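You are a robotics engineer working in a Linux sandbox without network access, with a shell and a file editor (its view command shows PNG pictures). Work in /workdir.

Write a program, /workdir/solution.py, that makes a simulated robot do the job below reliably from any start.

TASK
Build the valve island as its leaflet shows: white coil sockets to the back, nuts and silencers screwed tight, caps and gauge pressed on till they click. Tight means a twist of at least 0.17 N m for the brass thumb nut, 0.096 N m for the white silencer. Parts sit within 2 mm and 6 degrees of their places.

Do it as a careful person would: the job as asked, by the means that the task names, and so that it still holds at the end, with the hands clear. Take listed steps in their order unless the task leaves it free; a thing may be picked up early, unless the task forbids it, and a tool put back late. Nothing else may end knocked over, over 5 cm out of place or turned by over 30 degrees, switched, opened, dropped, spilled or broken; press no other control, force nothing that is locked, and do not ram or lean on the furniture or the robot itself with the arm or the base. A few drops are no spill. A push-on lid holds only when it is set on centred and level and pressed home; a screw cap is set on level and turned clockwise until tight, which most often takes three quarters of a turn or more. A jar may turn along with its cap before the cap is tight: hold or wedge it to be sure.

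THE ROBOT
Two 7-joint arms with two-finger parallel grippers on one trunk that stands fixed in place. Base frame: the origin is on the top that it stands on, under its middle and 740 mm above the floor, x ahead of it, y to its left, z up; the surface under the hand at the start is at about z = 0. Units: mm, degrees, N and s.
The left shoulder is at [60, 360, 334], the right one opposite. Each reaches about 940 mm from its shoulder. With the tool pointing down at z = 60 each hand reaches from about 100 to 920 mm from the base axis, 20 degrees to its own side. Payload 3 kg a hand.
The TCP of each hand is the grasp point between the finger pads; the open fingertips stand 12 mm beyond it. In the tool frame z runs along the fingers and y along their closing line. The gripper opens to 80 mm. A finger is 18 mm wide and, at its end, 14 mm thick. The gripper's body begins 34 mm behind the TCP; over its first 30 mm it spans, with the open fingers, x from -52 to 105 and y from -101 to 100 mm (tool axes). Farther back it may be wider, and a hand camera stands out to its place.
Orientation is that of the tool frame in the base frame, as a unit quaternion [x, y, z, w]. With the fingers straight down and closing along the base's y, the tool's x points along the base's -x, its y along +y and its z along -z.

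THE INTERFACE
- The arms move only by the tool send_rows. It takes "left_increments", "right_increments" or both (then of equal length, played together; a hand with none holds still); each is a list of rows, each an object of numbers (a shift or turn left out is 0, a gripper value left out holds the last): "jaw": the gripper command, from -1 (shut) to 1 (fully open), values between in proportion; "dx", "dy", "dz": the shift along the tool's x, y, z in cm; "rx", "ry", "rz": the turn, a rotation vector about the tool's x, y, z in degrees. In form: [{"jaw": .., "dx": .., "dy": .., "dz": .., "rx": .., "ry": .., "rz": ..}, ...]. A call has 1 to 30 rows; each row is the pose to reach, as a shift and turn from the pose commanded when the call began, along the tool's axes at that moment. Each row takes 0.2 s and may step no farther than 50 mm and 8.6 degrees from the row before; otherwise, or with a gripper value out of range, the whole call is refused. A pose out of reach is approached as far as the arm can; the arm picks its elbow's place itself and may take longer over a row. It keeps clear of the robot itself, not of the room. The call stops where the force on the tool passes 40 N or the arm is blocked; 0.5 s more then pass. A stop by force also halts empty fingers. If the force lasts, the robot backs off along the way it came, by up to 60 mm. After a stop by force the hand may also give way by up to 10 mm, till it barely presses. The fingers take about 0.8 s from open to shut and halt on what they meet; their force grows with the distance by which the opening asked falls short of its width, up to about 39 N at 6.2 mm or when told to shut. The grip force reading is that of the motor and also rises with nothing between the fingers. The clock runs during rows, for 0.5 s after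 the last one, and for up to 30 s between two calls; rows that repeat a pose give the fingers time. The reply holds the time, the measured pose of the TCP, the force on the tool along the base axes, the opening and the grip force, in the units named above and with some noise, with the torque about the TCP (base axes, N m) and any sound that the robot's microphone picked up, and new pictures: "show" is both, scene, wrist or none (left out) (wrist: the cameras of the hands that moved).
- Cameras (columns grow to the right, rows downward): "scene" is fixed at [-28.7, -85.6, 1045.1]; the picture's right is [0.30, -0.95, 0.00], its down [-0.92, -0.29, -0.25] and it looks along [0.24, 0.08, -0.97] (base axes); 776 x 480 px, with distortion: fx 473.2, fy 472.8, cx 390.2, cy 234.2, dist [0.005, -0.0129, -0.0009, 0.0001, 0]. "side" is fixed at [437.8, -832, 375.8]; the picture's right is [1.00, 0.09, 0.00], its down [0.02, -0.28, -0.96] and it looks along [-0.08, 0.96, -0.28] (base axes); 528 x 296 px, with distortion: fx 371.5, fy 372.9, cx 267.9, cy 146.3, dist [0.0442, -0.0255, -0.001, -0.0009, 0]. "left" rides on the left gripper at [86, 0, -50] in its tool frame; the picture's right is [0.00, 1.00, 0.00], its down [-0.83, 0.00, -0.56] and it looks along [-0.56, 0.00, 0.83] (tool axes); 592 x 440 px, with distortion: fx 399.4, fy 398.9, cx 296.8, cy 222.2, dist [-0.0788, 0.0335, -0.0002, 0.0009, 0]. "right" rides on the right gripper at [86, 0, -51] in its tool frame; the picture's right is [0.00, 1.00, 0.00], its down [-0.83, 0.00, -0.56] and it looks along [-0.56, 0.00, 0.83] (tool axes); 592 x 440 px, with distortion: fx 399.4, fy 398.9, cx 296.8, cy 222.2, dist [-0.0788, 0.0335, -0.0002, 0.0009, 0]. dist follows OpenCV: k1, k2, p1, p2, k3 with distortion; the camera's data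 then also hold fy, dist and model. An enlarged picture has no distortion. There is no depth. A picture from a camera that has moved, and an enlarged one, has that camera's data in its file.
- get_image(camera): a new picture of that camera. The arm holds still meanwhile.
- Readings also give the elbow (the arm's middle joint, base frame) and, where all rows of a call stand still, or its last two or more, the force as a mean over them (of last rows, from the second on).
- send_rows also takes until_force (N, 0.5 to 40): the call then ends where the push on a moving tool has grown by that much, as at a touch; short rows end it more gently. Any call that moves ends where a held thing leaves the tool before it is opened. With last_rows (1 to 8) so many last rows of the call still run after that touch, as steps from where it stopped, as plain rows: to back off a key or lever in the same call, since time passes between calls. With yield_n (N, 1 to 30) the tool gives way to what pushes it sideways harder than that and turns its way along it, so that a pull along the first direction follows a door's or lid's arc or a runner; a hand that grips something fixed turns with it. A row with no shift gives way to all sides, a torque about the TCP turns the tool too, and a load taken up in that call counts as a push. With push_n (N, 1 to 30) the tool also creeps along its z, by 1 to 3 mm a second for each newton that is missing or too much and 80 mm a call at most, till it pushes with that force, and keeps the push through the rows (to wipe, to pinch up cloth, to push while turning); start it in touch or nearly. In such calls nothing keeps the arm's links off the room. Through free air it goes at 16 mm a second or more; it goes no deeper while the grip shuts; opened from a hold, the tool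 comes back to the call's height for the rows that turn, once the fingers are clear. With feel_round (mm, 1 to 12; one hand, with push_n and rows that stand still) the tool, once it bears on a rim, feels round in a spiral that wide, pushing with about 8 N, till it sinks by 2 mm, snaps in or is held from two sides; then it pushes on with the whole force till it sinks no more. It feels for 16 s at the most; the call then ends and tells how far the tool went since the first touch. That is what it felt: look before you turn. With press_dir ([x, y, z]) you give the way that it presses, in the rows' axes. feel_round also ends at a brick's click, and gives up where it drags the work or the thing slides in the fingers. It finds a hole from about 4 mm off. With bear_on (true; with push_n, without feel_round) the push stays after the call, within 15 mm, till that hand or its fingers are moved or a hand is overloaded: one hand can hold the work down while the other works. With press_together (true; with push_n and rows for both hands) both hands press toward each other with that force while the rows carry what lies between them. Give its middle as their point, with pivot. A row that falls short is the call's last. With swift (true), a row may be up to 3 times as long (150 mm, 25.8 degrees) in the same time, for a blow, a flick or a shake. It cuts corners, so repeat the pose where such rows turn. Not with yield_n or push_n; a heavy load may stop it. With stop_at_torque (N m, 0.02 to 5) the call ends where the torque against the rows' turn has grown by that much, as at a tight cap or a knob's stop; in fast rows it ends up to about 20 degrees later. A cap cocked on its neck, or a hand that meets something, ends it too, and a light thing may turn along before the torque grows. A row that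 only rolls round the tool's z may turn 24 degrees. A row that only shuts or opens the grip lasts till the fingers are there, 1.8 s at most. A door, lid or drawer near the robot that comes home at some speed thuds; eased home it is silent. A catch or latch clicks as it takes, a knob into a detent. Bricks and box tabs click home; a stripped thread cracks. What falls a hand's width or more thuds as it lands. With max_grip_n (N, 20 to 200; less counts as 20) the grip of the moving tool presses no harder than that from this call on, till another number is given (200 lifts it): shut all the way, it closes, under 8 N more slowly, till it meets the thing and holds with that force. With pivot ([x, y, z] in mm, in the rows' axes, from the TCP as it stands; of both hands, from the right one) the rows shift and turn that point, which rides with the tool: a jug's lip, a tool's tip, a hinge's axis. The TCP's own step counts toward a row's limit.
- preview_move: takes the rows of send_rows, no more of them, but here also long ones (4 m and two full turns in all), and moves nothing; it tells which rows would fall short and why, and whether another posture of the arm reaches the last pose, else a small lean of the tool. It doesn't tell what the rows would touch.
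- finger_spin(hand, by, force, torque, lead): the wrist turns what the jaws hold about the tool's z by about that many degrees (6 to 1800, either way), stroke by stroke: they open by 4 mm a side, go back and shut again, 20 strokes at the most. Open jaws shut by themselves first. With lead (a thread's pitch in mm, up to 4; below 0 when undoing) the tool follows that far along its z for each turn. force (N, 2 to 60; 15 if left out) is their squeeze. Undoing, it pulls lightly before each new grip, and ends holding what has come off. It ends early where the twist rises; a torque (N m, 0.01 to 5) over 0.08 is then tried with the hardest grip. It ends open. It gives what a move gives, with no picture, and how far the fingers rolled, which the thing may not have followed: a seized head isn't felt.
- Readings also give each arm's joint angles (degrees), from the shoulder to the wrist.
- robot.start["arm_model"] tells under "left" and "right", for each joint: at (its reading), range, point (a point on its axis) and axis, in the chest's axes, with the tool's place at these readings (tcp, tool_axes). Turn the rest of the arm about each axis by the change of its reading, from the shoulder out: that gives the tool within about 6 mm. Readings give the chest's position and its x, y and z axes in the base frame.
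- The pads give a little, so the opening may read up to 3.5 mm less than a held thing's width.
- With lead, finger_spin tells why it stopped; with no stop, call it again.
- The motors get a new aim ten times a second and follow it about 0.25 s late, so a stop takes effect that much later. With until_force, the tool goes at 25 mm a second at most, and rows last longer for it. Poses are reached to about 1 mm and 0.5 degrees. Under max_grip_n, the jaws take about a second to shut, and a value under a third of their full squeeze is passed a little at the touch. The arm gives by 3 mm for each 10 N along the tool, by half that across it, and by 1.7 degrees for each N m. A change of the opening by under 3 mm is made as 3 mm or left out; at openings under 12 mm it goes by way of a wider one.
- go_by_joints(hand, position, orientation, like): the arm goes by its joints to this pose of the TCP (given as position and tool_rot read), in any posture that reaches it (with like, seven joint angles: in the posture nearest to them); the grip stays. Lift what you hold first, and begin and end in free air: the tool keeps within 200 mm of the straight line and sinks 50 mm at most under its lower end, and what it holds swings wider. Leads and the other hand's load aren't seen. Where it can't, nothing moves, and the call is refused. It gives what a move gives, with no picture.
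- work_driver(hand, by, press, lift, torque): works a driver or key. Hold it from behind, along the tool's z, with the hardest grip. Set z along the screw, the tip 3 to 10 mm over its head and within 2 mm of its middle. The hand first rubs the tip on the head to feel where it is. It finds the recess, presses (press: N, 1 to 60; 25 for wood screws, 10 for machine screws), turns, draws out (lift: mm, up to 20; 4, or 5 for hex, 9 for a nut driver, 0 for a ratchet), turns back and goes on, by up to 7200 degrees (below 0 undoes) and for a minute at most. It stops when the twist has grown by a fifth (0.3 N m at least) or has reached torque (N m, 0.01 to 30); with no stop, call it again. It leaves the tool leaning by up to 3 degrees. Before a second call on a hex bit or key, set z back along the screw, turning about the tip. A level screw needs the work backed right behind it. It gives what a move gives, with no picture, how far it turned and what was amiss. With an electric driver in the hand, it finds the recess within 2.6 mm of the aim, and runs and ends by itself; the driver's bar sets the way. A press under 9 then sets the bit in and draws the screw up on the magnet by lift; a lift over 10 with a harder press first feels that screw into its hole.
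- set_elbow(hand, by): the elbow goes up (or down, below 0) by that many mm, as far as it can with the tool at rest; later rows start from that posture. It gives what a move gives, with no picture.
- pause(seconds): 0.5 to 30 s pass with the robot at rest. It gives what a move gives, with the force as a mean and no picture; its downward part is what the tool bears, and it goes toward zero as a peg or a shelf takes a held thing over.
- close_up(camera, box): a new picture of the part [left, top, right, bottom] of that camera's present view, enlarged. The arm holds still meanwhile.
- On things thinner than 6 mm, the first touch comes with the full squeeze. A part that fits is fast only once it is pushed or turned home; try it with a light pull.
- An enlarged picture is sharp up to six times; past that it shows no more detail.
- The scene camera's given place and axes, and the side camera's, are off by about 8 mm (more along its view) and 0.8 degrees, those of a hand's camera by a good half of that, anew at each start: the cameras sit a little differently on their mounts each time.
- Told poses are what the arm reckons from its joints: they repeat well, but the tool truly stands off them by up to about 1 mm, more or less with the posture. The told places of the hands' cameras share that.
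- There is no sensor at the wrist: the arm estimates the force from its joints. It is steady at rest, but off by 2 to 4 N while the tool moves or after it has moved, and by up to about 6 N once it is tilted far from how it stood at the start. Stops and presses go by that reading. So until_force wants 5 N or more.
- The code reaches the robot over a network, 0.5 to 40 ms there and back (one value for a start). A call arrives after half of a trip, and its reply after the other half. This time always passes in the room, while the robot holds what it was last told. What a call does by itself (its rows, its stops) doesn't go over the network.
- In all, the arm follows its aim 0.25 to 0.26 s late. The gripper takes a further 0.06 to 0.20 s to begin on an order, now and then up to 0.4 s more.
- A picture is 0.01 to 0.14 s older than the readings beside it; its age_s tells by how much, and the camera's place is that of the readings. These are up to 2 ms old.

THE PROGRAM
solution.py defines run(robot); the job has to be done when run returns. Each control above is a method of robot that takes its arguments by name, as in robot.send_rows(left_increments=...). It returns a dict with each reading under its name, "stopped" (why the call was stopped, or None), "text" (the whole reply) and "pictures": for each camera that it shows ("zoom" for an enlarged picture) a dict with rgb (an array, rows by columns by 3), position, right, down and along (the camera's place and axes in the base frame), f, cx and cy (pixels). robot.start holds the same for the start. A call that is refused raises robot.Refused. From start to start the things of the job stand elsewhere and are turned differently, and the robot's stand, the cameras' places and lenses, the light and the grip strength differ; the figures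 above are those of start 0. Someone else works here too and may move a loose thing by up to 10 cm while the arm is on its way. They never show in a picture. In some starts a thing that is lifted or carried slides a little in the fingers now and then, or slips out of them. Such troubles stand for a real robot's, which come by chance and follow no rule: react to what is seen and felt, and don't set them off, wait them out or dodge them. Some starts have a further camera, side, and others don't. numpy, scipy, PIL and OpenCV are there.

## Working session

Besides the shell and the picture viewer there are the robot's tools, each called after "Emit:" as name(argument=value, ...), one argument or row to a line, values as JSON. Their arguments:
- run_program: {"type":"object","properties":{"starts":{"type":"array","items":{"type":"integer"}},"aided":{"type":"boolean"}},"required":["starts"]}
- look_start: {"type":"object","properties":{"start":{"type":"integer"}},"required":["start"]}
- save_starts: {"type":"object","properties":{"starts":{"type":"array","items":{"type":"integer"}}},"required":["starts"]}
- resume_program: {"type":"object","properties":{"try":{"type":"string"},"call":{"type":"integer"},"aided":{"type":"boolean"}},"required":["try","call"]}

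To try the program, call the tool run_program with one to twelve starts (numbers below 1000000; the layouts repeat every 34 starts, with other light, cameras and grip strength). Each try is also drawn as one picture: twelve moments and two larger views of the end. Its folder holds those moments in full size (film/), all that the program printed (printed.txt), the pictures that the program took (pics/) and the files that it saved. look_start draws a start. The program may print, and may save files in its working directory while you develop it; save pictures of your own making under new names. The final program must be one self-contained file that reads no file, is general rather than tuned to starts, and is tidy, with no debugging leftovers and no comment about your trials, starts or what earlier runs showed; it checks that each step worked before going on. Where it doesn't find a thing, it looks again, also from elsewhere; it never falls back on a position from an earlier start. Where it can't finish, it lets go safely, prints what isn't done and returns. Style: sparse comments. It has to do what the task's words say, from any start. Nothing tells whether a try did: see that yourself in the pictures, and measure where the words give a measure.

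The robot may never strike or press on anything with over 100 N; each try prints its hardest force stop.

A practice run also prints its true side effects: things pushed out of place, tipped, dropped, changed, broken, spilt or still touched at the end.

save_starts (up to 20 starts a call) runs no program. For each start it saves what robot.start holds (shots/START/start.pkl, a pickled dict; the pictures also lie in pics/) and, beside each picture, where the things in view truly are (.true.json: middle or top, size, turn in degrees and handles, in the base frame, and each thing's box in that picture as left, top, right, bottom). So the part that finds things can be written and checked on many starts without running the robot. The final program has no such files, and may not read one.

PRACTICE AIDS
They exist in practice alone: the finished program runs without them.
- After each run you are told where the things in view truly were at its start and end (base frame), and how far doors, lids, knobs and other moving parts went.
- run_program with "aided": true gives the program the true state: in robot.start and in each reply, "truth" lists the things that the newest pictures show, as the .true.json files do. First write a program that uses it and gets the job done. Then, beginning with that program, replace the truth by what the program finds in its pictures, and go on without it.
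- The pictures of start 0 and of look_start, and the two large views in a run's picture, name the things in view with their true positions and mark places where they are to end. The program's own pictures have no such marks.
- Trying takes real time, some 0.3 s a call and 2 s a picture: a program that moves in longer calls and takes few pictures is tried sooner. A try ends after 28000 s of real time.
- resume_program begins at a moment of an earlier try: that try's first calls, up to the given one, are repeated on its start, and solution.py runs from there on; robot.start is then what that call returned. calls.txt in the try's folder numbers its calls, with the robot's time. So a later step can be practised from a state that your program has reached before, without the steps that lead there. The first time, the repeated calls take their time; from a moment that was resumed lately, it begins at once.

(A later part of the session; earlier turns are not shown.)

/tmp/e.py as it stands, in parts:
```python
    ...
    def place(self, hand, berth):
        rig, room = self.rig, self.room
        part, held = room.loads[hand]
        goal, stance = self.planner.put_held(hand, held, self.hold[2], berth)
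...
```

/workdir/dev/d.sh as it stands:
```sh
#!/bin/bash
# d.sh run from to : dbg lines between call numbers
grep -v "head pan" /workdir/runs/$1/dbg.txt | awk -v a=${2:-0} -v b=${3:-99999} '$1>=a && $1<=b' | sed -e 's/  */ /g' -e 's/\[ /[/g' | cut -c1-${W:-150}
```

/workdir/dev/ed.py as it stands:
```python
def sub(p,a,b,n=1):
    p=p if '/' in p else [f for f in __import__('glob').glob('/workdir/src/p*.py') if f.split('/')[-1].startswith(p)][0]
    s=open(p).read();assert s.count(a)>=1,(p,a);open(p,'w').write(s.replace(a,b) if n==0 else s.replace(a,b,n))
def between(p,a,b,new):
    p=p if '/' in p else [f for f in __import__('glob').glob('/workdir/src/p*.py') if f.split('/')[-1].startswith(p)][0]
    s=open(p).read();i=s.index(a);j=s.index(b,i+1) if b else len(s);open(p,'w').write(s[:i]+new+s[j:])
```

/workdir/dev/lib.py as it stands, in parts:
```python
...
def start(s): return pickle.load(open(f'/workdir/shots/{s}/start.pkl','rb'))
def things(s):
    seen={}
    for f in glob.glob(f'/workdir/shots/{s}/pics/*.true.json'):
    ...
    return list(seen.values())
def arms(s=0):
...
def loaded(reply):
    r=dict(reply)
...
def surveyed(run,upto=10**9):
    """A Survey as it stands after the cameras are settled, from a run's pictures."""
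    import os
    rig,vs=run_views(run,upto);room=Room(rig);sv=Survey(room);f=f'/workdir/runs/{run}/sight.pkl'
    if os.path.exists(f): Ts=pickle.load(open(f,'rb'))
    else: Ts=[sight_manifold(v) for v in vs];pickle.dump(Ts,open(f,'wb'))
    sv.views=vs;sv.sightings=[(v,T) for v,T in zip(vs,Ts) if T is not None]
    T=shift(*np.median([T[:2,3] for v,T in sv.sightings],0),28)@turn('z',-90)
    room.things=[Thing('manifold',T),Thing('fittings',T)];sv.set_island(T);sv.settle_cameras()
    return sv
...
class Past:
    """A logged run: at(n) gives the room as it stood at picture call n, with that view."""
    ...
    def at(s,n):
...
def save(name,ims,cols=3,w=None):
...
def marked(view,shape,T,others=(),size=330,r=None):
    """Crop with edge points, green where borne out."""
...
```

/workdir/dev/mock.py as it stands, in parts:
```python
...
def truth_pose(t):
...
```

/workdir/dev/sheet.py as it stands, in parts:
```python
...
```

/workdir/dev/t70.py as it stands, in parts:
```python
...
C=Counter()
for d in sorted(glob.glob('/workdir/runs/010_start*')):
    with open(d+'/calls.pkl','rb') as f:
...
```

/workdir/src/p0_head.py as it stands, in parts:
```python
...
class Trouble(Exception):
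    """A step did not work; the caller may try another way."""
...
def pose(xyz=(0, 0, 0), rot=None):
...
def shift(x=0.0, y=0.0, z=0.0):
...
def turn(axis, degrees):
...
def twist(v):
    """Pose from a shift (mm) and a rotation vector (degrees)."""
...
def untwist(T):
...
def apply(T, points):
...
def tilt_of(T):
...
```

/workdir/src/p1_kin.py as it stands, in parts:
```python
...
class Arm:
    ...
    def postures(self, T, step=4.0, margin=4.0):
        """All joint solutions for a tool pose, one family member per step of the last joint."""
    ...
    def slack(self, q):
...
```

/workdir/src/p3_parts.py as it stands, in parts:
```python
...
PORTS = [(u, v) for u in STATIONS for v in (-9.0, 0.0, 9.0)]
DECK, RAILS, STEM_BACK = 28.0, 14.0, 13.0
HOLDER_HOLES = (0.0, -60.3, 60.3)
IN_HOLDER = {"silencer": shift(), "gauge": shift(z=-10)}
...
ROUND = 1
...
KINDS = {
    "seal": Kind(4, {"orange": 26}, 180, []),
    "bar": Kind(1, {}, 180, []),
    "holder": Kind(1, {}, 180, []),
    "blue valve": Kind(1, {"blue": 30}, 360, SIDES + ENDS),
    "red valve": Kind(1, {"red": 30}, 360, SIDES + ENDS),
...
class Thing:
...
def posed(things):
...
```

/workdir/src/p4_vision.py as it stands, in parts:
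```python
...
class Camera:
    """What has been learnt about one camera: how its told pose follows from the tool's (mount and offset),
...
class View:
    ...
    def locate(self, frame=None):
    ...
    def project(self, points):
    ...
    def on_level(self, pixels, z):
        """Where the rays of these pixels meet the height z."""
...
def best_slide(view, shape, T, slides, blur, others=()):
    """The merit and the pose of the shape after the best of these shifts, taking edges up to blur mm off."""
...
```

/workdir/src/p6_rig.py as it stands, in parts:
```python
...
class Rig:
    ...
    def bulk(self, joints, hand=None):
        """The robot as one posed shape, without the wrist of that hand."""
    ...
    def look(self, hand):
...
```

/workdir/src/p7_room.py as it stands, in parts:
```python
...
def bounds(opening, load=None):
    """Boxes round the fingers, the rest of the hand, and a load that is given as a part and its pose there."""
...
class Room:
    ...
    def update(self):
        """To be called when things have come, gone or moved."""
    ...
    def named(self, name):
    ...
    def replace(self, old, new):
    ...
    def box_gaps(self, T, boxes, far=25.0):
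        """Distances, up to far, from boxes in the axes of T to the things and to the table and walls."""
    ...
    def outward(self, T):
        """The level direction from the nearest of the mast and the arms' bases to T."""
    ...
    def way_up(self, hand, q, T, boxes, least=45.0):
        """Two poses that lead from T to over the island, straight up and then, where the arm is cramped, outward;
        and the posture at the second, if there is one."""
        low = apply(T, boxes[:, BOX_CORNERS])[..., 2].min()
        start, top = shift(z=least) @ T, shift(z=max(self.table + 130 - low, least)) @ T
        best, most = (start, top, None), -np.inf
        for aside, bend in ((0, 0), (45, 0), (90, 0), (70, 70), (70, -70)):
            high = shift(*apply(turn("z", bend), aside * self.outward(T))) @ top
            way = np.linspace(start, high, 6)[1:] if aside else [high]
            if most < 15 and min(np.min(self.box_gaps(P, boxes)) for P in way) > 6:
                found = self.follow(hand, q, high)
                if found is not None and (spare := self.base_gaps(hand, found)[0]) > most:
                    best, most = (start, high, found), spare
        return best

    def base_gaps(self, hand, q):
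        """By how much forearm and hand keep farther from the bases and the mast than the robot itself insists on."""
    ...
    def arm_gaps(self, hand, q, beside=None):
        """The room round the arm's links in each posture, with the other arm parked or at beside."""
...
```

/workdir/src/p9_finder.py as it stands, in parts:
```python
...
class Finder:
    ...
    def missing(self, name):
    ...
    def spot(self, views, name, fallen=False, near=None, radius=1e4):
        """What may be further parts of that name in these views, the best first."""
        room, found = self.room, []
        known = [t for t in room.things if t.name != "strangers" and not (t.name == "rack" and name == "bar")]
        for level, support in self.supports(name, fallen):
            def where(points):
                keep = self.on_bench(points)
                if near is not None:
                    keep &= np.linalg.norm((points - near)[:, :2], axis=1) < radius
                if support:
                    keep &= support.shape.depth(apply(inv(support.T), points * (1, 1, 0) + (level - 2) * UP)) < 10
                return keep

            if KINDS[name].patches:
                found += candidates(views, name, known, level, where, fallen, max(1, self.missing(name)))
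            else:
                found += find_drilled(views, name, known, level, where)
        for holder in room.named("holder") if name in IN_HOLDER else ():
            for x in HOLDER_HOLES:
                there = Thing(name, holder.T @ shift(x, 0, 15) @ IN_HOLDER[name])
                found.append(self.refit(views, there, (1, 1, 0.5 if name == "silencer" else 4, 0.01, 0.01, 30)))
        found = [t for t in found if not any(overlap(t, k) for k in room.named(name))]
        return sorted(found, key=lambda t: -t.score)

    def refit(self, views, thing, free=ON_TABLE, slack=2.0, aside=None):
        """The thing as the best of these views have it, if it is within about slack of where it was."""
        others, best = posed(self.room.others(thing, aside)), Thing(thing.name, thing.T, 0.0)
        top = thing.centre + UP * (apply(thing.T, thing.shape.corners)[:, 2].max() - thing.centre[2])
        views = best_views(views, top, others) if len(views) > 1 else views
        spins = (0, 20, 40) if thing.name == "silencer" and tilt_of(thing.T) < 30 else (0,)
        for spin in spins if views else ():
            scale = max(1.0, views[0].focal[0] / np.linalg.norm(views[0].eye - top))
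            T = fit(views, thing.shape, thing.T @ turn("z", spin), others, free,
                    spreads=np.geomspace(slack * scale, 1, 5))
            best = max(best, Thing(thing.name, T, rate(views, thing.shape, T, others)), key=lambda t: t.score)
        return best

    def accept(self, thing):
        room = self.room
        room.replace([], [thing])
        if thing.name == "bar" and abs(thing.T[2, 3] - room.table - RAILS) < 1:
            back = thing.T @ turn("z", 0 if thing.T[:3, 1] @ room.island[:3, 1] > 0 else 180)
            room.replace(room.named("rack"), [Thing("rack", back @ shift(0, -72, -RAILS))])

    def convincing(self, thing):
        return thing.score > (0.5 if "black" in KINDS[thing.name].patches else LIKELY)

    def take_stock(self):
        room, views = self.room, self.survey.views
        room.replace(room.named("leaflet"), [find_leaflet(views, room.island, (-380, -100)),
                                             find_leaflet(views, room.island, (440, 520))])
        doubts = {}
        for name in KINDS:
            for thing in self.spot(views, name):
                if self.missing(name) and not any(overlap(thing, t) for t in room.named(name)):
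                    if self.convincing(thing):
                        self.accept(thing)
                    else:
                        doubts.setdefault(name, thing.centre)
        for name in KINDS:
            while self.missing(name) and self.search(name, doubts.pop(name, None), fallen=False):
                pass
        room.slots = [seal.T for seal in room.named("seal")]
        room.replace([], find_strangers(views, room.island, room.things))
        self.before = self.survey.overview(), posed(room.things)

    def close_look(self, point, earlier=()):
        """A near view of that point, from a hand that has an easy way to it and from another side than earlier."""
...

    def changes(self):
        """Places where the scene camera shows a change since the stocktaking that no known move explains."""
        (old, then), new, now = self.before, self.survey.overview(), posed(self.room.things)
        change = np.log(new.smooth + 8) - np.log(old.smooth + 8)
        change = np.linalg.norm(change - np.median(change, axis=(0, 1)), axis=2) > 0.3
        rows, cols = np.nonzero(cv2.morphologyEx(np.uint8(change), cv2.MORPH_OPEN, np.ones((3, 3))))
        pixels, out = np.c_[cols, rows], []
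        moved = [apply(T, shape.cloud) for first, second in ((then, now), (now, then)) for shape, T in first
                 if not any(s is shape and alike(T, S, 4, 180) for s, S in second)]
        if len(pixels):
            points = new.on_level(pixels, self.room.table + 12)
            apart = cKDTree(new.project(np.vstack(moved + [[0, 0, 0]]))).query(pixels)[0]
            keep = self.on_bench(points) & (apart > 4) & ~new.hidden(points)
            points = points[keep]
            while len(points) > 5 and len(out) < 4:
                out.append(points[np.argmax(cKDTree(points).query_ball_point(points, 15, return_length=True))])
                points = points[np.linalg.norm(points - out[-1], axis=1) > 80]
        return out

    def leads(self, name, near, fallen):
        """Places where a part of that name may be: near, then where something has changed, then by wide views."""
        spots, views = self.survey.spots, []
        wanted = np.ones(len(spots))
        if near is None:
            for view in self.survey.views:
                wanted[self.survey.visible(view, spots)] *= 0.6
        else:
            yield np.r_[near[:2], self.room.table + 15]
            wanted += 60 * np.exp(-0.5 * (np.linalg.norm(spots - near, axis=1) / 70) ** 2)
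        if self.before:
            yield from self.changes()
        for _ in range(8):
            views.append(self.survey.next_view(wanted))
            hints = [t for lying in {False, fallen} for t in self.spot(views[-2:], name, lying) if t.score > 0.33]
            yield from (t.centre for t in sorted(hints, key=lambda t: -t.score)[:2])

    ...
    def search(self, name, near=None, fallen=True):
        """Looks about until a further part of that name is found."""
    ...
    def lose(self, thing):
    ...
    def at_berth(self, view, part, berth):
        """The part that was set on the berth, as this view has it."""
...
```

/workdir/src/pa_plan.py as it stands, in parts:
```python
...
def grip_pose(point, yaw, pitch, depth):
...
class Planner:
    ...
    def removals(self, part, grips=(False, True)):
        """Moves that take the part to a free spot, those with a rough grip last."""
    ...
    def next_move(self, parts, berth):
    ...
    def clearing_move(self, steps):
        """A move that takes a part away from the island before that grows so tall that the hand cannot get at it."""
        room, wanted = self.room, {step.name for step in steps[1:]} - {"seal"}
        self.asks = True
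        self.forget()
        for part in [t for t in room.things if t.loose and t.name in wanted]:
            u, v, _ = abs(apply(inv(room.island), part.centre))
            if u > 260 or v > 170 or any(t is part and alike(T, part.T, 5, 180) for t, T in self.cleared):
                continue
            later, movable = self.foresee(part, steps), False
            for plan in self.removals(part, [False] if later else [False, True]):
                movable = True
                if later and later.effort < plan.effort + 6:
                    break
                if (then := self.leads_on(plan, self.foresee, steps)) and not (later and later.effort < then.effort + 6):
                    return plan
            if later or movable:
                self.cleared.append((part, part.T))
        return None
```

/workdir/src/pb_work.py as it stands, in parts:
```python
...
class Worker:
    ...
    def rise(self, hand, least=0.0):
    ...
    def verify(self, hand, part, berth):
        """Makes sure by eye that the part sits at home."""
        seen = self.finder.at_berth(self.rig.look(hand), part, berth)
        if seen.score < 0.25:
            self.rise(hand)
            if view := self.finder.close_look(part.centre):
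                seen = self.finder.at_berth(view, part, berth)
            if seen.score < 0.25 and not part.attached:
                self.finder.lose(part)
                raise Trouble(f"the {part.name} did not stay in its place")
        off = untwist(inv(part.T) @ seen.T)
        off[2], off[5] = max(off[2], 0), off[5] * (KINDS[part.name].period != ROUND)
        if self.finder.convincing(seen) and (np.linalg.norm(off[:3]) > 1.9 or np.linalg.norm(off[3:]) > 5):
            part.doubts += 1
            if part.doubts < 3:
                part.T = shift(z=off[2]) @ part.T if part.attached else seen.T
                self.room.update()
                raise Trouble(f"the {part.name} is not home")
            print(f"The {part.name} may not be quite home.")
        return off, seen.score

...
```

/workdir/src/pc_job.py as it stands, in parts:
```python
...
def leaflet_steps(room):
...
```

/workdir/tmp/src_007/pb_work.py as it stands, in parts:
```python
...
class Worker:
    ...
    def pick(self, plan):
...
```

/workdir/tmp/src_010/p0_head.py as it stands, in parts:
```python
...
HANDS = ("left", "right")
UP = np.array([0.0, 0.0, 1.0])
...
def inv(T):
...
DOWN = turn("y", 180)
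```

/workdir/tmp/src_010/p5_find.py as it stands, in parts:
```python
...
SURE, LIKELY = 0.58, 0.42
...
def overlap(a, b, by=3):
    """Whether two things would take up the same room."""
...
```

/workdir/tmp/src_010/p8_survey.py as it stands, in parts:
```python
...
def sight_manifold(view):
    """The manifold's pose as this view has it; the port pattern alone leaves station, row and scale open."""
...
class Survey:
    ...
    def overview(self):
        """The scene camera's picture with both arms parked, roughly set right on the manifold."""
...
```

```bash
cd /workdir/dev; cat > t75.py <<'EOF'
from lib import *
Ms=pickle.load(open('/workdir/tmp/Ms.pkl','rb'))
print(sorted((round(M[1,3]),round(M[0,3]),k) for k,M in (Ms.items() if isinstance(Ms,dict) else enumerate(Ms)) if M is not None))
P=Past('010_start38');P.at(436);room=P.room;room.allows=lambda h,T:True
pl=Planner(room);steps=leaflet_steps(room);arm=room.rig.arms['left'];h='left'
b=steps[9]
T=grip_pose(apply(b.T,(0,0,10)),180,0,8)
for dz in (0,45,90,130):
    q=arm.postures(shift(z=dz)@T,10.,0.);print(dz);print(np.c_[q,arm.slack(q),room.arm_gaps(h,q),room.base_gaps(h,q)][np.argsort(q[:,6])][::1 if dz in(0,130) else 3].round().astype(int)[:24])
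EOF
timeout 200 python3 -u t75.py
```

```text
[(-73, 282, 25), (-72, 302, 11), (-71, 304, 9), (-70, 289, 26), (-63, 307, 8), (-50, 283, 28), (-47, 294, 7), (-25, 299, 14), (-19, 290, 5), (-19, 298, 18), (-15, 289, 23), (16, 287, 21), (23, 299, 1), (24, 276, 20), (29, 292, 0), (29, 293, 10), (30, 284, 6), (34, 281, 31), (41, 313, 3), (50, 298, 27), (50, 304, 33), (76, 245, 12), (88, 295, 15), (112, 318, 4), (115, 305, 32), (119, 295, 17), (129, 285, 16), (139, 295, 2), (142, 298, 30), (147, 287, 13), (222, 279, 24), (228, 281, 22), (233, 291, 19), (328, 286, 29)]
0
[[  27  -28  -86  172  -72   30 -169    2   42   87]
 [-153   28   94  172  -72   30 -169    2   42   87]
 [-158  -24  109  155 -125  -28  -99    5   58  108]
 [  22   24  -71  155 -125  -28  -99    5   58  108]
 [  15   20  -63  153 -134  -25  -89    8   58  108]
 [   8   17  -53  151 -143  -23  -79   10   59  108]
 [  -1   15  -43  150 -152  -22  -69   11   61  108]
 [ -10   13  -31  149 -161  -21  -59    3   64  108]
 [ 115  -14 -144  149  157  -21   -9    7   69  108]
 [ -65   14   36  149  157  -21   -9    7   69  108]
 [ 106  -16 -133  150  149  -22    1   11   68  108]
 [ -74   15   47  150  149  -22    1   11   68  108]
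 [ -82   18   57  152  140  -24   11    9   69  108]
 [  98  -18 -123  152  140  -24   11    9   69  108]
 [  90  -21 -114  153  131  -26   21    7   71  108]
 [ -90   21   66  153  131  -26   21    7   71  108]
 [  84  -26 -107  155  121  -30   31    3   68  108]
 [ -96   26   73  155  121  -30   31    3   68  108]
 [  84   22  -99  173   66   24  101    1  -25   16]
 [ -96  -22   81  173   66   24  101    1  -25   16]]
45
[[  19  -58  -79  173  -75   60 -169    1   40   86]
 [  37   19  -84  151 -143  -32  -79    1   59  122]
 [-155  -10  113  149 -160  -28  -59    4   64  122]
 [-100   11   72  149  157  -29   -9    4   69  122]
 [  70  -21  -94  152  140  -33   11    0   69  122]
 [  93   47 -107  174   68   49  101    0  -24   11]]
90
[[  19  -75  -72  172  -70   77 -169    2   48   92]
 [  94   64 -113  173   64   67  101    1  -10   19]]
130
[[  -4  -52  -40  174  -38   57 -189    0   63   82]
 [   8  -62  -54  172  -51   67 -179    2   60   92]
 [  20  -80  -65  170  -63   85 -169    4   64  104]
 [-160   80  115  170  -63   85 -169    4   64  104]
 [-100  -98   69  168   71  102   91    1    2   39]
 [  80   98 -111  168   71  102   91    1    2   39]
 [ -87  -72   61  171   59   77  101    3   13   36]
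 [  93   72 -119  171   59   77  101    3   13   36]
 [ -75  -58   49  173   46   63  111    1   34   39]
 [ 105   58 -131  173   46   63  111    1   34   39]]
```

```bash
cd /workdir/dev; python3 - <<'EOF'
from ed import *
sub('p7','(70, 70), (70, -70)):','(70, 70), (70, -70), (25, 180)):')
sub('p7','where the arm is cramped, outward;','where the arm is cramped, aside;')
sub('pa','for plan in self.removals(part, [False] if later else [False, True]):','for plan in itertools.islice(self.removals(part, [False] if later else [False, True]), 4):')
# finder
sub('p9','''        for holder in room.named("holder") if name in IN_HOLDER''','''        for seal in room.slots[:2] if name == "bar" else ():
            found += self.beside_seal(views, seal)
        for holder in room.named("holder") if name in IN_HOLDER''')
sub('p9','''    def refit(self, views''','''    def beside_seal(self, views, seal):
        """The bar in its place in the rack, which is a known way from each of the seals' places."""
        found = [self.refit(views, Thing("bar", seal @ shift(x, y)), slack=4.0)
                 for x in (-78, -26, 26, 78) for y in (-RACK_GAP, RACK_GAP)]
        return [Thing("bar", t.T, t.score + 0.15) for t in found if t.score > 0.35]

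    def refit(self, views''')
sub('p9','back @ shift(0, -72, -RAILS)','back @ shift(0, -RACK_GAP, -RAILS)')
sub('p3','DECK, RAILS, STEM_BACK = 28.0, 14.0, 13.0','DECK, RAILS, RACK_GAP, STEM_BACK = 28.0, 14.0, 71.0, 13.0')
sub('p9','''        return thing.score > (0.5 if "black" in KINDS[thing.name].patches else LIKELY)''','''        dark = "black" in KINDS[thing.name].patches
        return thing.score > (SURE if thing.name == "bar" else 0.5 if dark else LIKELY)''')
between('p9','''        doubts = {}
        for name in KINDS:''','''        room.replace([], find_strangers''','''        doubts = {}
        for name in KINDS:
            for thing in self.spot(views, name):
                if self.missing(name) and not any(overlap(thing, t) for t in room.named(name)):
                    if self.convincing(thing):
                        self.accept(thing)
                    else:
                        doubts.setdefault(name, thing.centre)
            room.slots = [seal.T for seal in room.named("seal")]
        for name in KINDS:
            if name == "bar" and room.slots:
                doubts[name] = np.mean(room.slots, axis=0)[:3, 3]
            while self.missing(name) and self.search(name, doubts.pop(name, None), fallen=False):
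                pass
            room.slots = [seal.T for seal in room.named("seal")]
''')
EOF
timeout 100 python3 -u t73.py | cut -c1-300; cat > t76.py <<'EOF'
from lib import *
from mock import truth_pose
for d in sorted(glob.glob('/workdir/runs/010_start*')+glob.glob('/workdir/runs/009_start*'))[int(sys.argv[1])::2]:
    run=os.path.basename(d);P=Past(run);n=[x['n'] for x in P.S if x['tag']=='step'][0];pics=[i for i in P.pics if i<n and P.R.log[i][1]['camera'] in HANDS]
    first=[x['n'] for x in P.S if x['cams']['left'][0][0,3]!=0][0];vs=[P.at(i) for i in pics if i<=first];P.at(n);room=P.room
    for v in vs: v.locate();v.cache.clear()
    truth=[Thing(*truth_pose(x)) for x in things(int(run.split('start')[1])%34)];B=[x for x in truth if x.name=='bar'][0]
    room.replace(room.named('bar')+room.named('rack'),[]);room.things=[t for t in room.things if t.name in('seal','manifold','fittings','leaflet')];room.update();room.slots=[t.T for t in room.named('seal')];t=time.time()
    print(run,len(vs),[(round(c.score,2),round(np.linalg.norm(c.centre-B.centre))) for c in P.F.spot(vs,'bar')],'%.0fs'%(time.time()-t),flush=True)
EOF
(timeout 400 python3 -u t76.py 0 > ../tmp/o1.txt 2>&1 &); timeout 400 python3 -u t76.py 1 > ../tmp/o2.txt 2>&1; sleep 5; cat ../tmp/o1.txt ../tmp/o2.txt | sed 's/np.float64//g' | cut -c1-200
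```

```text
[278. 518.  73.] left w w w w w w w w w w w w w w w w w w w w w w w w
[278. 518.  73.] right k k k k k k k k k k k k k k k k k k k k k k k k
[278. 342.  73.] left w w w w w w w w w w w w w w w w w w w w w w w w
[278. 342.  73.] right w w w w 60:11/6/17 75:5/19/19 90:5/18/17 105:5/23/23 120:5/35/35 135:5/37/36 150:5/44/43 165:5/37/36 180:4/44/43 195:5/37/36 210:4/44/43 225:5/37/36 240:5/27/27 255:5/19/19 270:6/18/17 285:6/23/23 300:10/35/35 g-11 w w
009_start0 19 [((1.04), 1), ((1.03), 1), ((0.88), 1), ((0.69), 53), ((0.69), 53), ((0.63), 44), ((0.54), 100), ((0.54), 100)] 10s
009_start12 18 [((1.01), 1), ((1.01), 1), ((0.86), 1), ((0.65), 46), ((0.64), 44), ((0.6), 51)] 9s
009_start17 19 [((0.98), 1), ((0.98), 1), ((0.83), 1), ((0.63), 52), ((0.63), 52), ((0.57), 51), ((0.52), 97), ((0.51), 97)] 8s
009_start27 19 [((1.08), 1), ((1.08), 1), ((0.93), 1), ((0.7), 45), ((0.69), 45), ((0.69), 45), ((0.53), 98), ((0.52), 99)] 9s
Traceback (most recent call last):
  File "/workdir/dev/t76.py", line 5, in <module>
    first=[x['n'] for x in P.S if x['cams']['left'][0][0,3]!=0][0];vs=[P.at(i) for i in pics if i<=first];P.at(n);room=P.room
                                                                       ~~~~^^^
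  File "/workdir/dev/lib.py", line 104, in at
    st=[x for x in s.S if x['n']<n or (x['n']==n and x['tag']=='step')];restore(s.room,st[-1])
                                                                                       ~~^^^^
IndexError: list index out of range
009_start1 19 [((0.85), 1), ((0.85), 1), ((0.7), 1), ((0.67), 49), ((0.59), 48), ((0.5), 100)] 10s
009_start16 19 [((1.03), 3), ((1.03), 3), ((0.89), 3), ((0.67), 47), ((0.67), 52), ((0.67), 47), ((0.53), 102), ((0.51), 103)] 8s
009_start2 19 [((1.07), 2), ((1.07), 2), ((0.92), 2), ((0.71), 50), ((0.67), 48), ((0.67), 47), ((0.51), 97), ((0.51), 97)] 9s
009_start3 19 [((1.06), 1), ((1.06), 1), ((0.91), 1), ((0.65), 45), ((0.64), 48), ((0.64), 48)] 9s
009_start6 19 [((0.89), 0), ((0.89), 0), ((0.74), 0), ((0.71), 54), ((0.71), 54), ((0.6), 104), ((0.6), 52), ((0.59), 157), ((0.59), 158)] 10s
009_start9 19 [((1.06), 1), ((1.06), 1), ((0.91), 1), ((0.74), 48), ((0.68), 47), ((0.68), 47), ((0.55), 97), ((0.54), 97)] 9s
010_start35 19 [((1.03), 0), ((1.03), 0), ((0.88), 0), ((0.7), 46), ((0.7), 46), ((0.68), 50), ((0.56), 97)] 10s
010_start37 19 [((1.04), 1), ((1.04), 1), ((0.89), 1), ((0.66), 47), ((0.66), 47), ((0.66), 47), ((0.56), 101), ((0.51), 96)] 8s
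010_start40 19 [((0.9), 1), ((0.9), 1), ((0.74), 1), ((0.71), 52), ((0.65), 54), ((0.65), 99), ((0.53), 144), ((0.53), 99), ((0.53), 178)] 10s
010_start43 19 [((1.05), 0), ((1.05), 0), ((0.9), 0), ((0.72), 47), ((0.72), 47), ((0.71), 48), ((0.58), 97), ((0.58), 100)] 9s
010_start50 19 [((1.03), 0), ((1.03), 0), ((0.88), 0), ((0.7), 47), ((0.66), 50), ((0.65), 51), ((0.51), 101), ((0.51), 101)] 7s
010_start61 19 [((1.08), 1), ((1.08), 1), ((0.93), 1), ((0.72), 49), ((0.72), 47), ((0.72), 48), ((0.57), 100), ((0.56), 99)] 9s
```

```bash
cd /workdir/dev; python3 - <<'EOF'
from ed import *
between('p9','    def beside_seal','    def refit(','''    def beside_seal(self, views, seal):
        """The bar in its own place in the rack, which lends it some credit."""
        best = max((self.refit(views, Thing("bar", seal @ shift(x, y)), slack=4.0)
                    for x in (-78, -26, 26, 78) for y in (-RACK_GAP, RACK_GAP)), key=lambda t: t.score)
        return Thing("bar", best.T, best.score + 0.08 * (best.score > LIKELY))

''')
sub('p9','''        for seal in room.slots[:2] if name == "bar" else ():
            found += self.beside_seal(views, seal)
''','''        found += [self.beside_seal(views, seal) for seal in room.slots[:2] if name == "bar"]
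''')
sub('/workdir/dev/t76.py',"glob.glob('/workdir/runs/010_start*')+glob.glob('/workdir/runs/009_start*'))[int(sys.argv[1])::2]","'/workdir/runs/010_start'+x for x in sys.argv[1:])")
EOF
cat > t77.py <<'EOF'
from lib import *
P=Past('010_start38');P.at(436);room=P.room;arm=room.rig.arms['left'];h='left'
b=leaflet_steps(room)[9];T=grip_pose(apply(b.T,(0,0,10)),180,0,8);o=room.outward(T);n=np.cross(UP,o)
for dz in (45,57):
  for a in (-60,-40,-20,0,30,60):
    out=[]
    for tl in (-20,-10,0,10,20):
        H=shift(*T[:3,3]+dz*UP+a*o)@twist(np.r_[0,0,0,tl*n])@pose(rot=T[:3,:3]);q=arm.postures(H,6.,0.);q=q[abs(q[:,4])>110]
        out.append(round(arm.slack(q).max(initial=-9)))
    print(dz,a,out)
EOF
timeout 100 python3 -u t77.py; timeout 300 python3 -u t76.py 46 38 | sed 's/np.float64//g' | cut -c1-200
```

```text
45 -60 [1, 7, 7, -9, -9]
45 -40 [4, 10, 6, -9, -9]
45 -20 [7, 13, 5, -9, -9]
45 0 [10, 14, 4, -9, -9]
45 30 [15, 13, 3, -9, -9]
45 60 [19, 11, 1, -9, -9]
57 -60 [1, 7, 4, -9, -9]
57 -40 [4, 10, 4, -9, -9]
57 -20 [7, 12, 3, -9, -9]
57 0 [10, 12, 2, -9, -9]
57 30 [15, 10, 1, -9, -9]
57 60 [20, 9, -9, -9, -9]
010_start38 12 [((0.85), 1), ((0.85), 1), ((0.77), 1)] 7s
010_start46 18 [((0.7), 2), ((0.57), 1), ((0.47), 220)] 9s
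```

```bash
cd /workdir/dev; python3 - <<'EOF'
from ed import *
between('p7','        for aside, bend in (','            if most < 15','''        out = self.outward(T)
        for aside, bend, lean in ((0, 0, 0), (45, 0, 0), (90, 0, 0), (70, 70, 0), (70, -70, 0), (10, 0, 12)):
            leaning = twist(np.r_[0, 0, 0, lean * np.cross(out, UP)]) @ top
            high = pose(top[:3, 3] + apply(turn("z", bend), aside * out), leaning[:3, :3])
            way = np.linspace(start, high, 6)[1:] if aside else [high]
''')
EOF
timeout 100 python3 -u t73.py | cut -c1-300; W=170 ./d.sh 010_start50 305 345
```

```text
[278. 518.  73.] left w w w w w w w w w w w w w w w w w w w w w w w w
[278. 518.  73.] right k k k k k k k k k k k k k k k k k k k k k k k k
[278. 342.  73.] left w w w w w w w w w w w w w w w w w w w w w w w w
[278. 342.  73.] right w w w w 60:11/6/17 75:5/19/19 90:5/18/17 105:5/23/23 120:5/35/35 135:5/37/36 150:5/44/43 165:5/37/36 180:4/44/43 195:5/37/36 210:4/44/43 225:5/37/36 240:5/27/27 255:5/19/19 270:6/18/17 285:6/23/23 300:10/35/35 g-11 w w
306 stop 5.89
309 stop 5.49
309 peck 4.99
310 > send_rows {'the right tool went since the first touch': '[0.5, 0.2, -0.8]'}
310 # send_rows [-17.59 13.77 60.76] op 8.6 
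316 in_hand [1.06 0.14 1.41 0.09 1.47 -3.13] 0.39 op [22.4, 8.6]
316 drift [0.16 -0.2 -0.25 -0.04]
318 peck 3.46
319 > send_rows {'the right tool went since the first touch': '[-0.9, 0.3, -0.8]'}
319 # send_rows [-15.2 10.64 60.53] op 8.6 
322 drift [0.21 -0.17 0.07 0.05]
325 drift [-0.15 -0.11 0.24 0.03]
325 TROUBLE the red valve did not stay in its place
325 search red valve [293.24 146.91 67.63]
327 inspect [293. 147. 15.] None
330 changes [122. 107. 12.] [182. 481. 12.] [355. 74. 12.] [313. 355. 12.]
333 inspect [122. 107. 12.] None
342 inspect [182. 481. 12.] None
```

```bash
cd /workdir/dev; cat > t77.py <<'EOF'
from lib import *
P=Past('010_start38');P.at(436);room=P.room;arm=room.rig.arms['left'];h='left'
b=leaflet_steps(room)[9];T=grip_pose(apply(b.T,(0,0,10)),180,0,8);o=room.outward(T);q,c=room.postures(h,T)
print(q[:3].round(),o)
top=shift(z=55)@T;high=pose(top[:3,3]+10*o,(twist(np.r_[0,0,0,12*np.cross(o,UP)])@top)[:3,:3])
f,c=room.postures(h,high);print(np.c_[f,c,np.linalg.norm(f-q[0],axis=1)][:8].round());print(room.box_gaps(high,bounds(38)));print(room.way_up(h,q[0],T,bounds(38))[2])
EOF
timeout 100 python3 -u t77.py; sed -n '/def way_up/,/return best/p' ../src/p7_room.py
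```

```text
[[ -73.   15.   45.  150.  150.  -22.   -1.]
 [ -78.   16.   51.  151.  145.  -23.    5.]
 [   3.   16.  -47.  150. -149.  -22.  -73.]] [ 0.81  0.59 -0.  ]
[[  31.  -10.  -56.  157.  147.  -20.    5.   12.  147.]
 [  35.  -12.  -58.  158.  142.  -20.   11.   12.  152.]
 [-104.  -11.   57.  157. -145.  -20.  -79.   12.  309.]
 [  38.  -13.  -60.  159.  137.  -21.   17.   12.  157.]
 [-100.   -9.   54.  157. -150.  -19.  -73.   12.  312.]
 [-108.  -12.   59.  158. -140.  -21.  -85.   12.  306.]
 [-111.  -14.   61.  159. -135.  -22.  -91.   12.  304.]
 [  41.  -15.  -62.  160.  132.  -22.   23.   12.  162.]]
(array([25., 25., 25., 25., 25., 25., 25., 25., 25., 25., 25., 25., 25., 25.]), array([124.63, 141.28, 153.95, 131.03, 148.46, 161.99, 159.04, 181.  , 176.13, 182.65, 195.19, 201.93, 229.76, 227.09]))
None
    def way_up(self, hand, q, T, boxes, least=45.0):
        """Two poses that lead from T to over the island, straight up and then, where the arm is cramped, aside;
        and the posture at the second, if there is one."""
        low = apply(T, boxes[:, BOX_CORNERS])[..., 2].min()
        start, top = shift(z=least) @ T, shift(z=max(self.table + 130 - low, least)) @ T
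        best, most = (start, top, None), -np.inf
        out = self.outward(T)
        for aside, bend, lean in ((0, 0, 0), (45, 0, 0), (90, 0, 0), (70, 70, 0), (70, -70, 0), (10, 0, 12)):
            leaning = twist(np.r_[0, 0, 0, lean * np.cross(out, UP)]) @ top
            high = pose(top[:3, 3] + apply(turn("z", bend), aside * out), leaning[:3, :3])
            way = np.linspace(start, high, 6)[1:] if aside else [high]
            if most < 15 and min(np.min(self.box_gaps(P, boxes)) for P in way) > 6:
                found = self.follow(hand, q, high)
                if found is not None and (spare := self.base_gaps(hand, found)[0]) > most:
                    best, most = (start, high, found), spare
        return best
```

```bash
cd /workdir/dev; cat t67.py | head -20; rm -f ../tmp/a.png; timeout 200 python3 t67.py 010_start50 "[316,322,325,327]"; ls -la ../tmp/a.png
```

```text
from lib import *
P=Past(sys.argv[1]);ims=[]
for n in eval(sys.argv[2]):
    v=P.at(n);items=[(t.shape,t.T) for t in P.room.things if v.inside(v.project(t.centre),-200)]
    im=overlay(v,items,1,box=(0,0,592,440));cv2.putText(im,str(n),(5,20),0,.7,(255,255,0),2);ims.append(im)
save('a',ims,3,1800)
print([(t.name,t.T[:3,3].round().tolist(),round(yaw_of(t.T))) for t in P.room.things if t.name in('rack','leaflet','manifold')])
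[('manifold', [293.0, 130.0, 28.0], -90), ('leaflet', [503.0, 75.0, 0.0], -93), ('leaflet', [506.0, -554.0, 1.0], -90), ('rack', [326.0, 404.0, 0.0], -93)]
-rw-r--r-- 1 agent agent 1688459 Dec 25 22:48 ../tmp/a.png
```

```bash
cd /workdir/dev; sed -i 's/(10, 0, 12))/(55, 0, 14))/' ../src/p7_room.py; timeout 100 python3 -u t73.py | cut -c1-400 | head -3
```

```text
[278. 518.  73.] left 0:13/89/140 15:14/75/126 w w 60:14/77/129 75:13/93/144 90:13/89/138 105:13/78/128 120:13/72/122 135:13/73/123 150:13/80/130 165:13/92/141 180:13/108/144 195:13/121/144 210:13/119/144 225:14/119/144 240:13/122/144 255:13/104/144 270:13/89/138 285:13/78/128 300:13/72/122 315:13/73/123 330:13/80/130 345:13/92/141
[278. 518.  73.] right k k k k k k k k k k k k k k k k k k k k k k k k
[278. 342.  73.] left 0:17/18/54 w w w w w w w w w w w w w w w w w w w w w w 345:16/20/73
```

View /workdir/tmp/a.png

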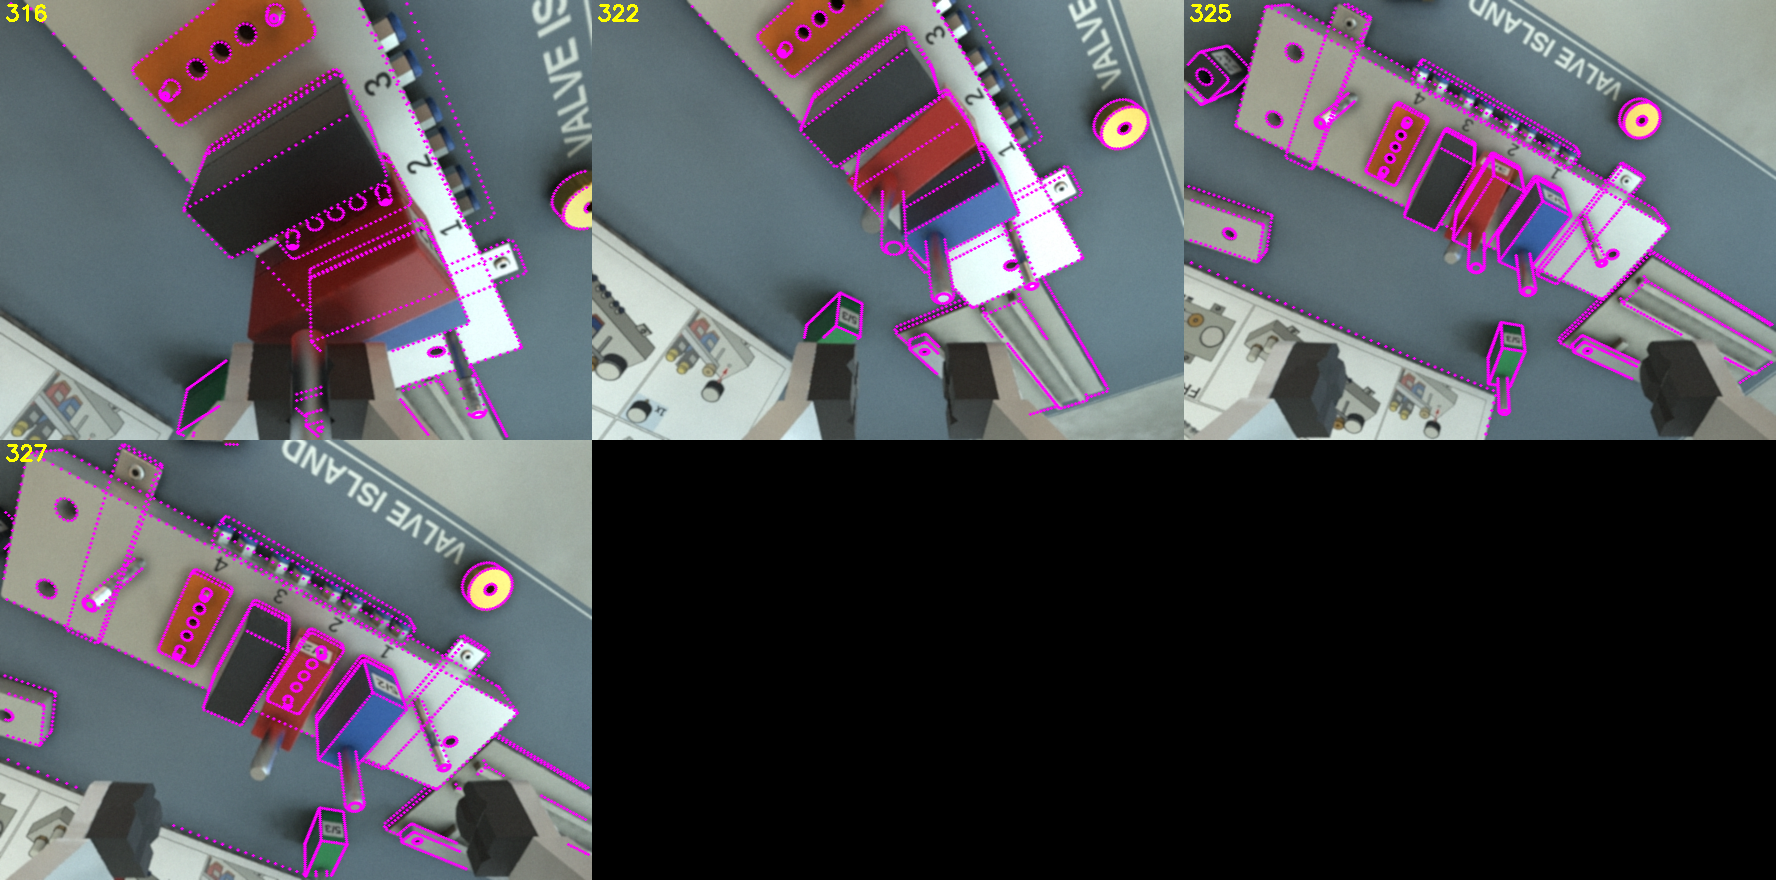

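```bash
cd /workdir/dev; python3 - <<'EOF'
from ed import *
s=open('/workdir/src/p9_finder.py').read()
s+='''
    def askew(self, views, part, entry):
        """The part as these views have it if it has caught on something, up to entry over its place."""
        others, steps = posed(self.room.others(part)), np.arange(-10, 10.1, 1.0)
        slides = np.array([(x, y, 0) for x in steps for y in steps])
        yaws = (0,) if KINDS[part.name].period == ROUND else (-9, 0, 9)
        leans = itertools.product((-12, -6, 0, 6, 12), (-14, -7, 0, 7, 14), yaws, np.linspace(2, entry, 1 + entry // 7))
        starts = [best_slide(views[-1], part.shape, part.T @ twist(np.r_[0, 0, z, a, b, yaw]), slides, 1.0, others)
                  for a, b, yaw, z in leans]
        return max((self.refit(views, Thing(part.name, T), (4, 4, 4, 6, 6, 6), 3.0, part)
                    for _, T in sorted(starts, key=lambda s: -s[0])[:8]), key=lambda t: t.score)
'''
s=s.replace('1 + entry // 7','1 + int(entry / 7)')
open('/workdir/src/p9_finder.py','w').write(s)
between('pb','''        seen = self.finder.at_berth(self.rig.look(hand), part, berth)''','''        off = untwist(inv(part.T) @ seen.T)''','''        views = [self.rig.look(hand)]
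        seen = self.finder.at_berth(views[0], part, berth)
        if seen.score < 0.33:
            self.rise(hand)
            if view := self.finder.close_look(part.centre):
                views.append(view)
                seen = max(seen, self.finder.at_berth(view, part, berth), key=lambda t: t.score)
        if seen.score < 0.33 and not part.attached:
            askew = self.finder.askew(views, part, berth.entry)
            if self.finder.convincing(askew):
                seen = askew
            elif seen.score < 0.25:
                self.finder.lose(part)
                raise Trouble(f"the {part.name} did not stay in its place")
''')
EOF
cat > t78.py <<'EOF'
from lib import *
P=Past('010_start50');vs=[P.at(n) for n in (322,325)];room=P.room;part=room.named('red valve')[0];b=leaflet_steps(room)[6];print(b.name)
for v in vs: print(P.F.at_berth(v,part,b).score)
t=time.time();a=P.F.askew(vs,part,b.entry);print(a.score,untwist(inv(part.T)@a.T),time.time()-t)
o=posed(room.others(part));save('a',[marked(v,a.shape,a.T,o,400) for v in vs+[P.at(327)]])
room.allows=lambda h,T:True;P.at(325);part=room.named('red valve')[0];part.T=a.T;room.update();p=Planner(room).next_move([part],b);print(p and (p.hand,p.hold,tilt_of(p.pick.T@DOWN),p.cost,p.berth is b))
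EOF
rm -f ../tmp/a.png; timeout 200 python3 t78.py; grep -h verify ../runs/010_start*/dbg.txt | awk '{print $NF}' | sort -n | head -30 | tr '\n' ' '
```

```text
red valve
0.15029295193258962
0.10944298089697037
0.5044078386336837 [ 2.57 -2.49  8.14  4.2  15.16  7.1 ] 1.0308582782745361
('right', Hold(point=(0, 13.0, 48), line=None, width=9, depth=10, rough=False), np.float64(0.0), np.float64(4.871473168556789), False)
0.3 0.31 0.5 0.51 0.52 0.52 0.52 0.53 0.53 0.54 0.54 0.55 0.55 0.56 0.56 0.56 0.57 0.57 0.57 0.57 0.58 0.58 0.58 0.58 0.58 0.58 0.59 0.59 0.59 0.59 
```

View /workdir/tmp/a.png

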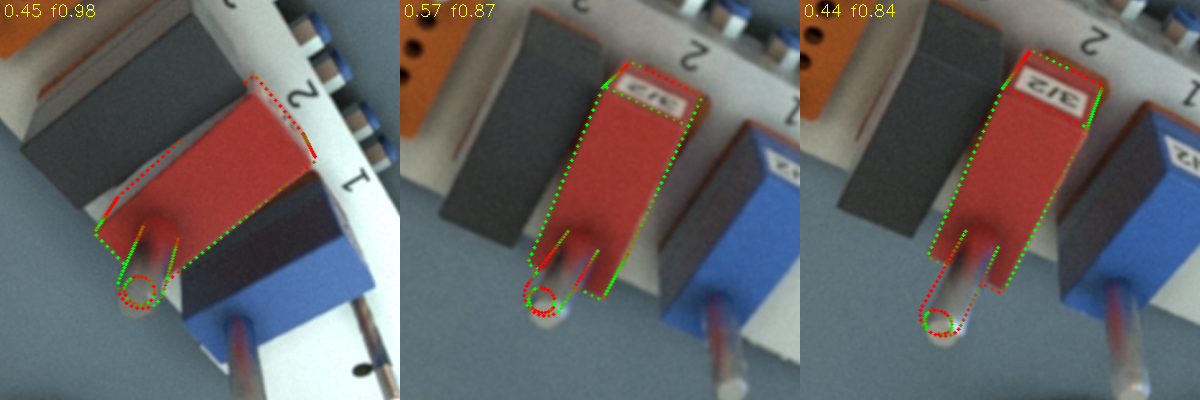

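```bash
cd /workdir/dev; python3 - <<'EOF'
from ed import *
between('p9','''        return max((self.refit(views, Thing(part.name, T), (4, 4, 4''','','''        found = [Thing(part.name, T) for _, T in sorted(starts, key=lambda s: -s[0])[:12]]
        for count in (4, 1):
            found = [self.refit(views, thing, (4, 4, 4, 6, 6, 6), 4.0, part) for thing in found]
            found = sorted(found, key=lambda t: -t.score)[:count]
        return found[0]
''')
between('p9','    def changes(self):','''        pixels, out = ''','''    def changes(self):
        """Places where the scene camera shows something new since the stocktaking that no known move explains."""
        (old, then), new, now = self.before, self.survey.overview(), posed(self.room.things)
        change = np.log(new.smooth + 8) - np.log(old.smooth + 8)
        change = np.linalg.norm(change - np.median(change, axis=(0, 1)), axis=2) > 0.3
        was_odd, is_odd = (np.linalg.norm(np.log((view.smooth + 8) / (cv2.medianBlur(view.rgb, 41) + 8.0)), axis=2)
                           for view in (old, new))
        change = cv2.morphologyEx(np.uint8(change & (is_odd > 0.6 * was_odd)), cv2.MORPH_OPEN, np.ones((3, 3)))
        rows, cols = np.nonzero(change)
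''')
sub('p9','(apart > 4)','(apart > 5)')
sub('p9','''            yield from self.changes()
''','''            yield from sorted(self.changes(), key=lambda p: 0 if near is None else np.linalg.norm(p - near))
''')
EOF
rm -f ../tmp/a.png; timeout 200 python3 t78.py; grep -H "changes" ../runs/010_start*/dbg.txt | sed 's/..\/runs\/010_//' | cut -c1-170; grep -H -A6 "changes" ../runs/010_start*/dbg.txt | grep found | sed 's/..\/runs\/010_//' | cut -c1-120
```

```text
red valve
0.15029295193258962
0.10944298089697037
0.5860422981707739 [ 3.6  -3.52  7.46  0.85 12.88  8.04] 1.5148663520812988
('right', Hold(point=(0, 13.0, 48), line=None, width=9, depth=10, rough=False), np.float64(0.0), np.float64(6.043216359757913), False)
start35/dbg.txt:676   changes
start43/dbg.txt:716   changes [ 66. -56.  12.] [ 31. 187.  12.] [161. 180.  12.] [ 408. -414.   12.]
start43/dbg.txt:1006   changes [ 66. -56.  12.] [ 31. 187.  12.] [161. 180.  12.] [ 410. -408.   12.]
start43/dbg.txt:1090   changes [ 66. -56.  12.] [ 32. 189.  12.] [161. 180.  12.] [ 268. -150.   12.]
start43/dbg.txt:1216   changes [ 66. -56.  12.] [ 32. 190.  12.] [161. 180.  12.] [ 272. -148.   12.]
start46/dbg.txt:1159   changes [484. 362.  12.] [294. 451.  12.]
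start46/dbg.txt:1199   changes [487. 360.  12.] [294. 451.  12.]
start50/dbg.txt:330   changes [122. 107.  12.] [182. 481.  12.] [355.  74.  12.] [313. 355.  12.]
start50/dbg.txt:394   changes [125. 104.  12.] [182. 482.  12.] [353.  74.  12.] [313. 355.  12.]
start35/dbg.txt-684  found [ 276. -425.    9.] 90 0.68
start35/dbg.txt-701   TROUBLE go_by_joints was refused: it found no way there; nothing moved
start43/dbg.txt-1020   TROUBLE go_by_joints was refused: it found no way there; nothing moved
start43/dbg.txt-1022   TROUBLE go_by_joints was refused: it found no way there; nothing moved
start43/dbg.txt-1025   TROUBLE go_by_joints was refused: it found no way there; nothing moved
start43/dbg.txt-1104   TROUBLE go_by_joints was refused: it found no way there; nothing moved
start43/dbg.txt-1107   TROUBLE go_by_joints was refused: it found no way there; nothing moved
start43/dbg.txt-1110   TROUBLE go_by_joints was refused: it found no way there; nothing moved
start43/dbg.txt-1230   TROUBLE go_by_joints was refused: it found no way there; nothing moved
start43/dbg.txt-1233   TROUBLE go_by_joints was refused: it found no way there; nothing moved
start43/dbg.txt-1236   TROUBLE go_by_joints was refused: it found no way there; nothing moved
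start46/dbg.txt-1197  found None
start46/dbg.txt-1238   TROUBLE go_by_joints was refused: it found no way there; nothing moved
```

```bash
cd /workdir/dev; cat > t79.py <<'EOF'
from lib import *
ims=[]
for run,n in (('43',716),('43',1090),('50',330),('46',1159),('35',676)):
    P=Past('010_start'+run);sc=[i for i in P.pics if P.R.log[i][1]['camera']=='scene'];P.at(sc[0]);n0=[x['n'] for x in P.S if x['tag']=='step'][0];P.at(n0);room=P.room;then=posed(room.things)
    s0=View(P.R.start['pictures']['scene'],Camera());T=sight_manifold(s0);spot=s0.on_level(s0.project(T[:3,3]),DECK)[0]
    def ov(i):
        v=View(loaded(P.R.log[i][2])['pictures']['scene'],Camera(),screens=[P.rig.bulk(room.parking)]);v.locate(shift(*(room.island[:3,3]-spot)[:2])@v.frame);return v
    P.F.before=ov(sc[0]),then;P.at([i for i in P.pics if i>n and i not in sc][0]);new=ov(n);P.sv.overview=lambda:new
    out=P.F.changes();print(run,n,[p[:2].round().tolist() for p in out])
    im=new.rgb.copy()
    for p in out: cv2.circle(im,tuple(new.project(p).astype(int).tolist()),14,(255,0,255),1)
    if n!=1090 and run in('43','50'): ims+=[P.F.before[0].rgb,im]
save('a',ims,2)
EOF
rm -f ../tmp/a.png; timeout 300 python3 t79.py
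```

```text
43 716 [[51.0, -39.0], [438.0, -405.0], [426.0, -239.0], [272.0, -151.0]]
43 1090 [[51.0, -42.0], [272.0, -151.0], [390.0, 225.0], [160.0, 185.0]]
50 330 [[202.0, 713.0], [298.0, 468.0], [261.0, 127.0], [288.0, 318.0]]
46 1159 [[210.0, 59.0], [256.0, 347.0], [132.0, 180.0], [250.0, 253.0]]
35 676 [[272.0, -426.0], [268.0, -44.0], [263.0, 66.0], [371.0, 223.0]]
```

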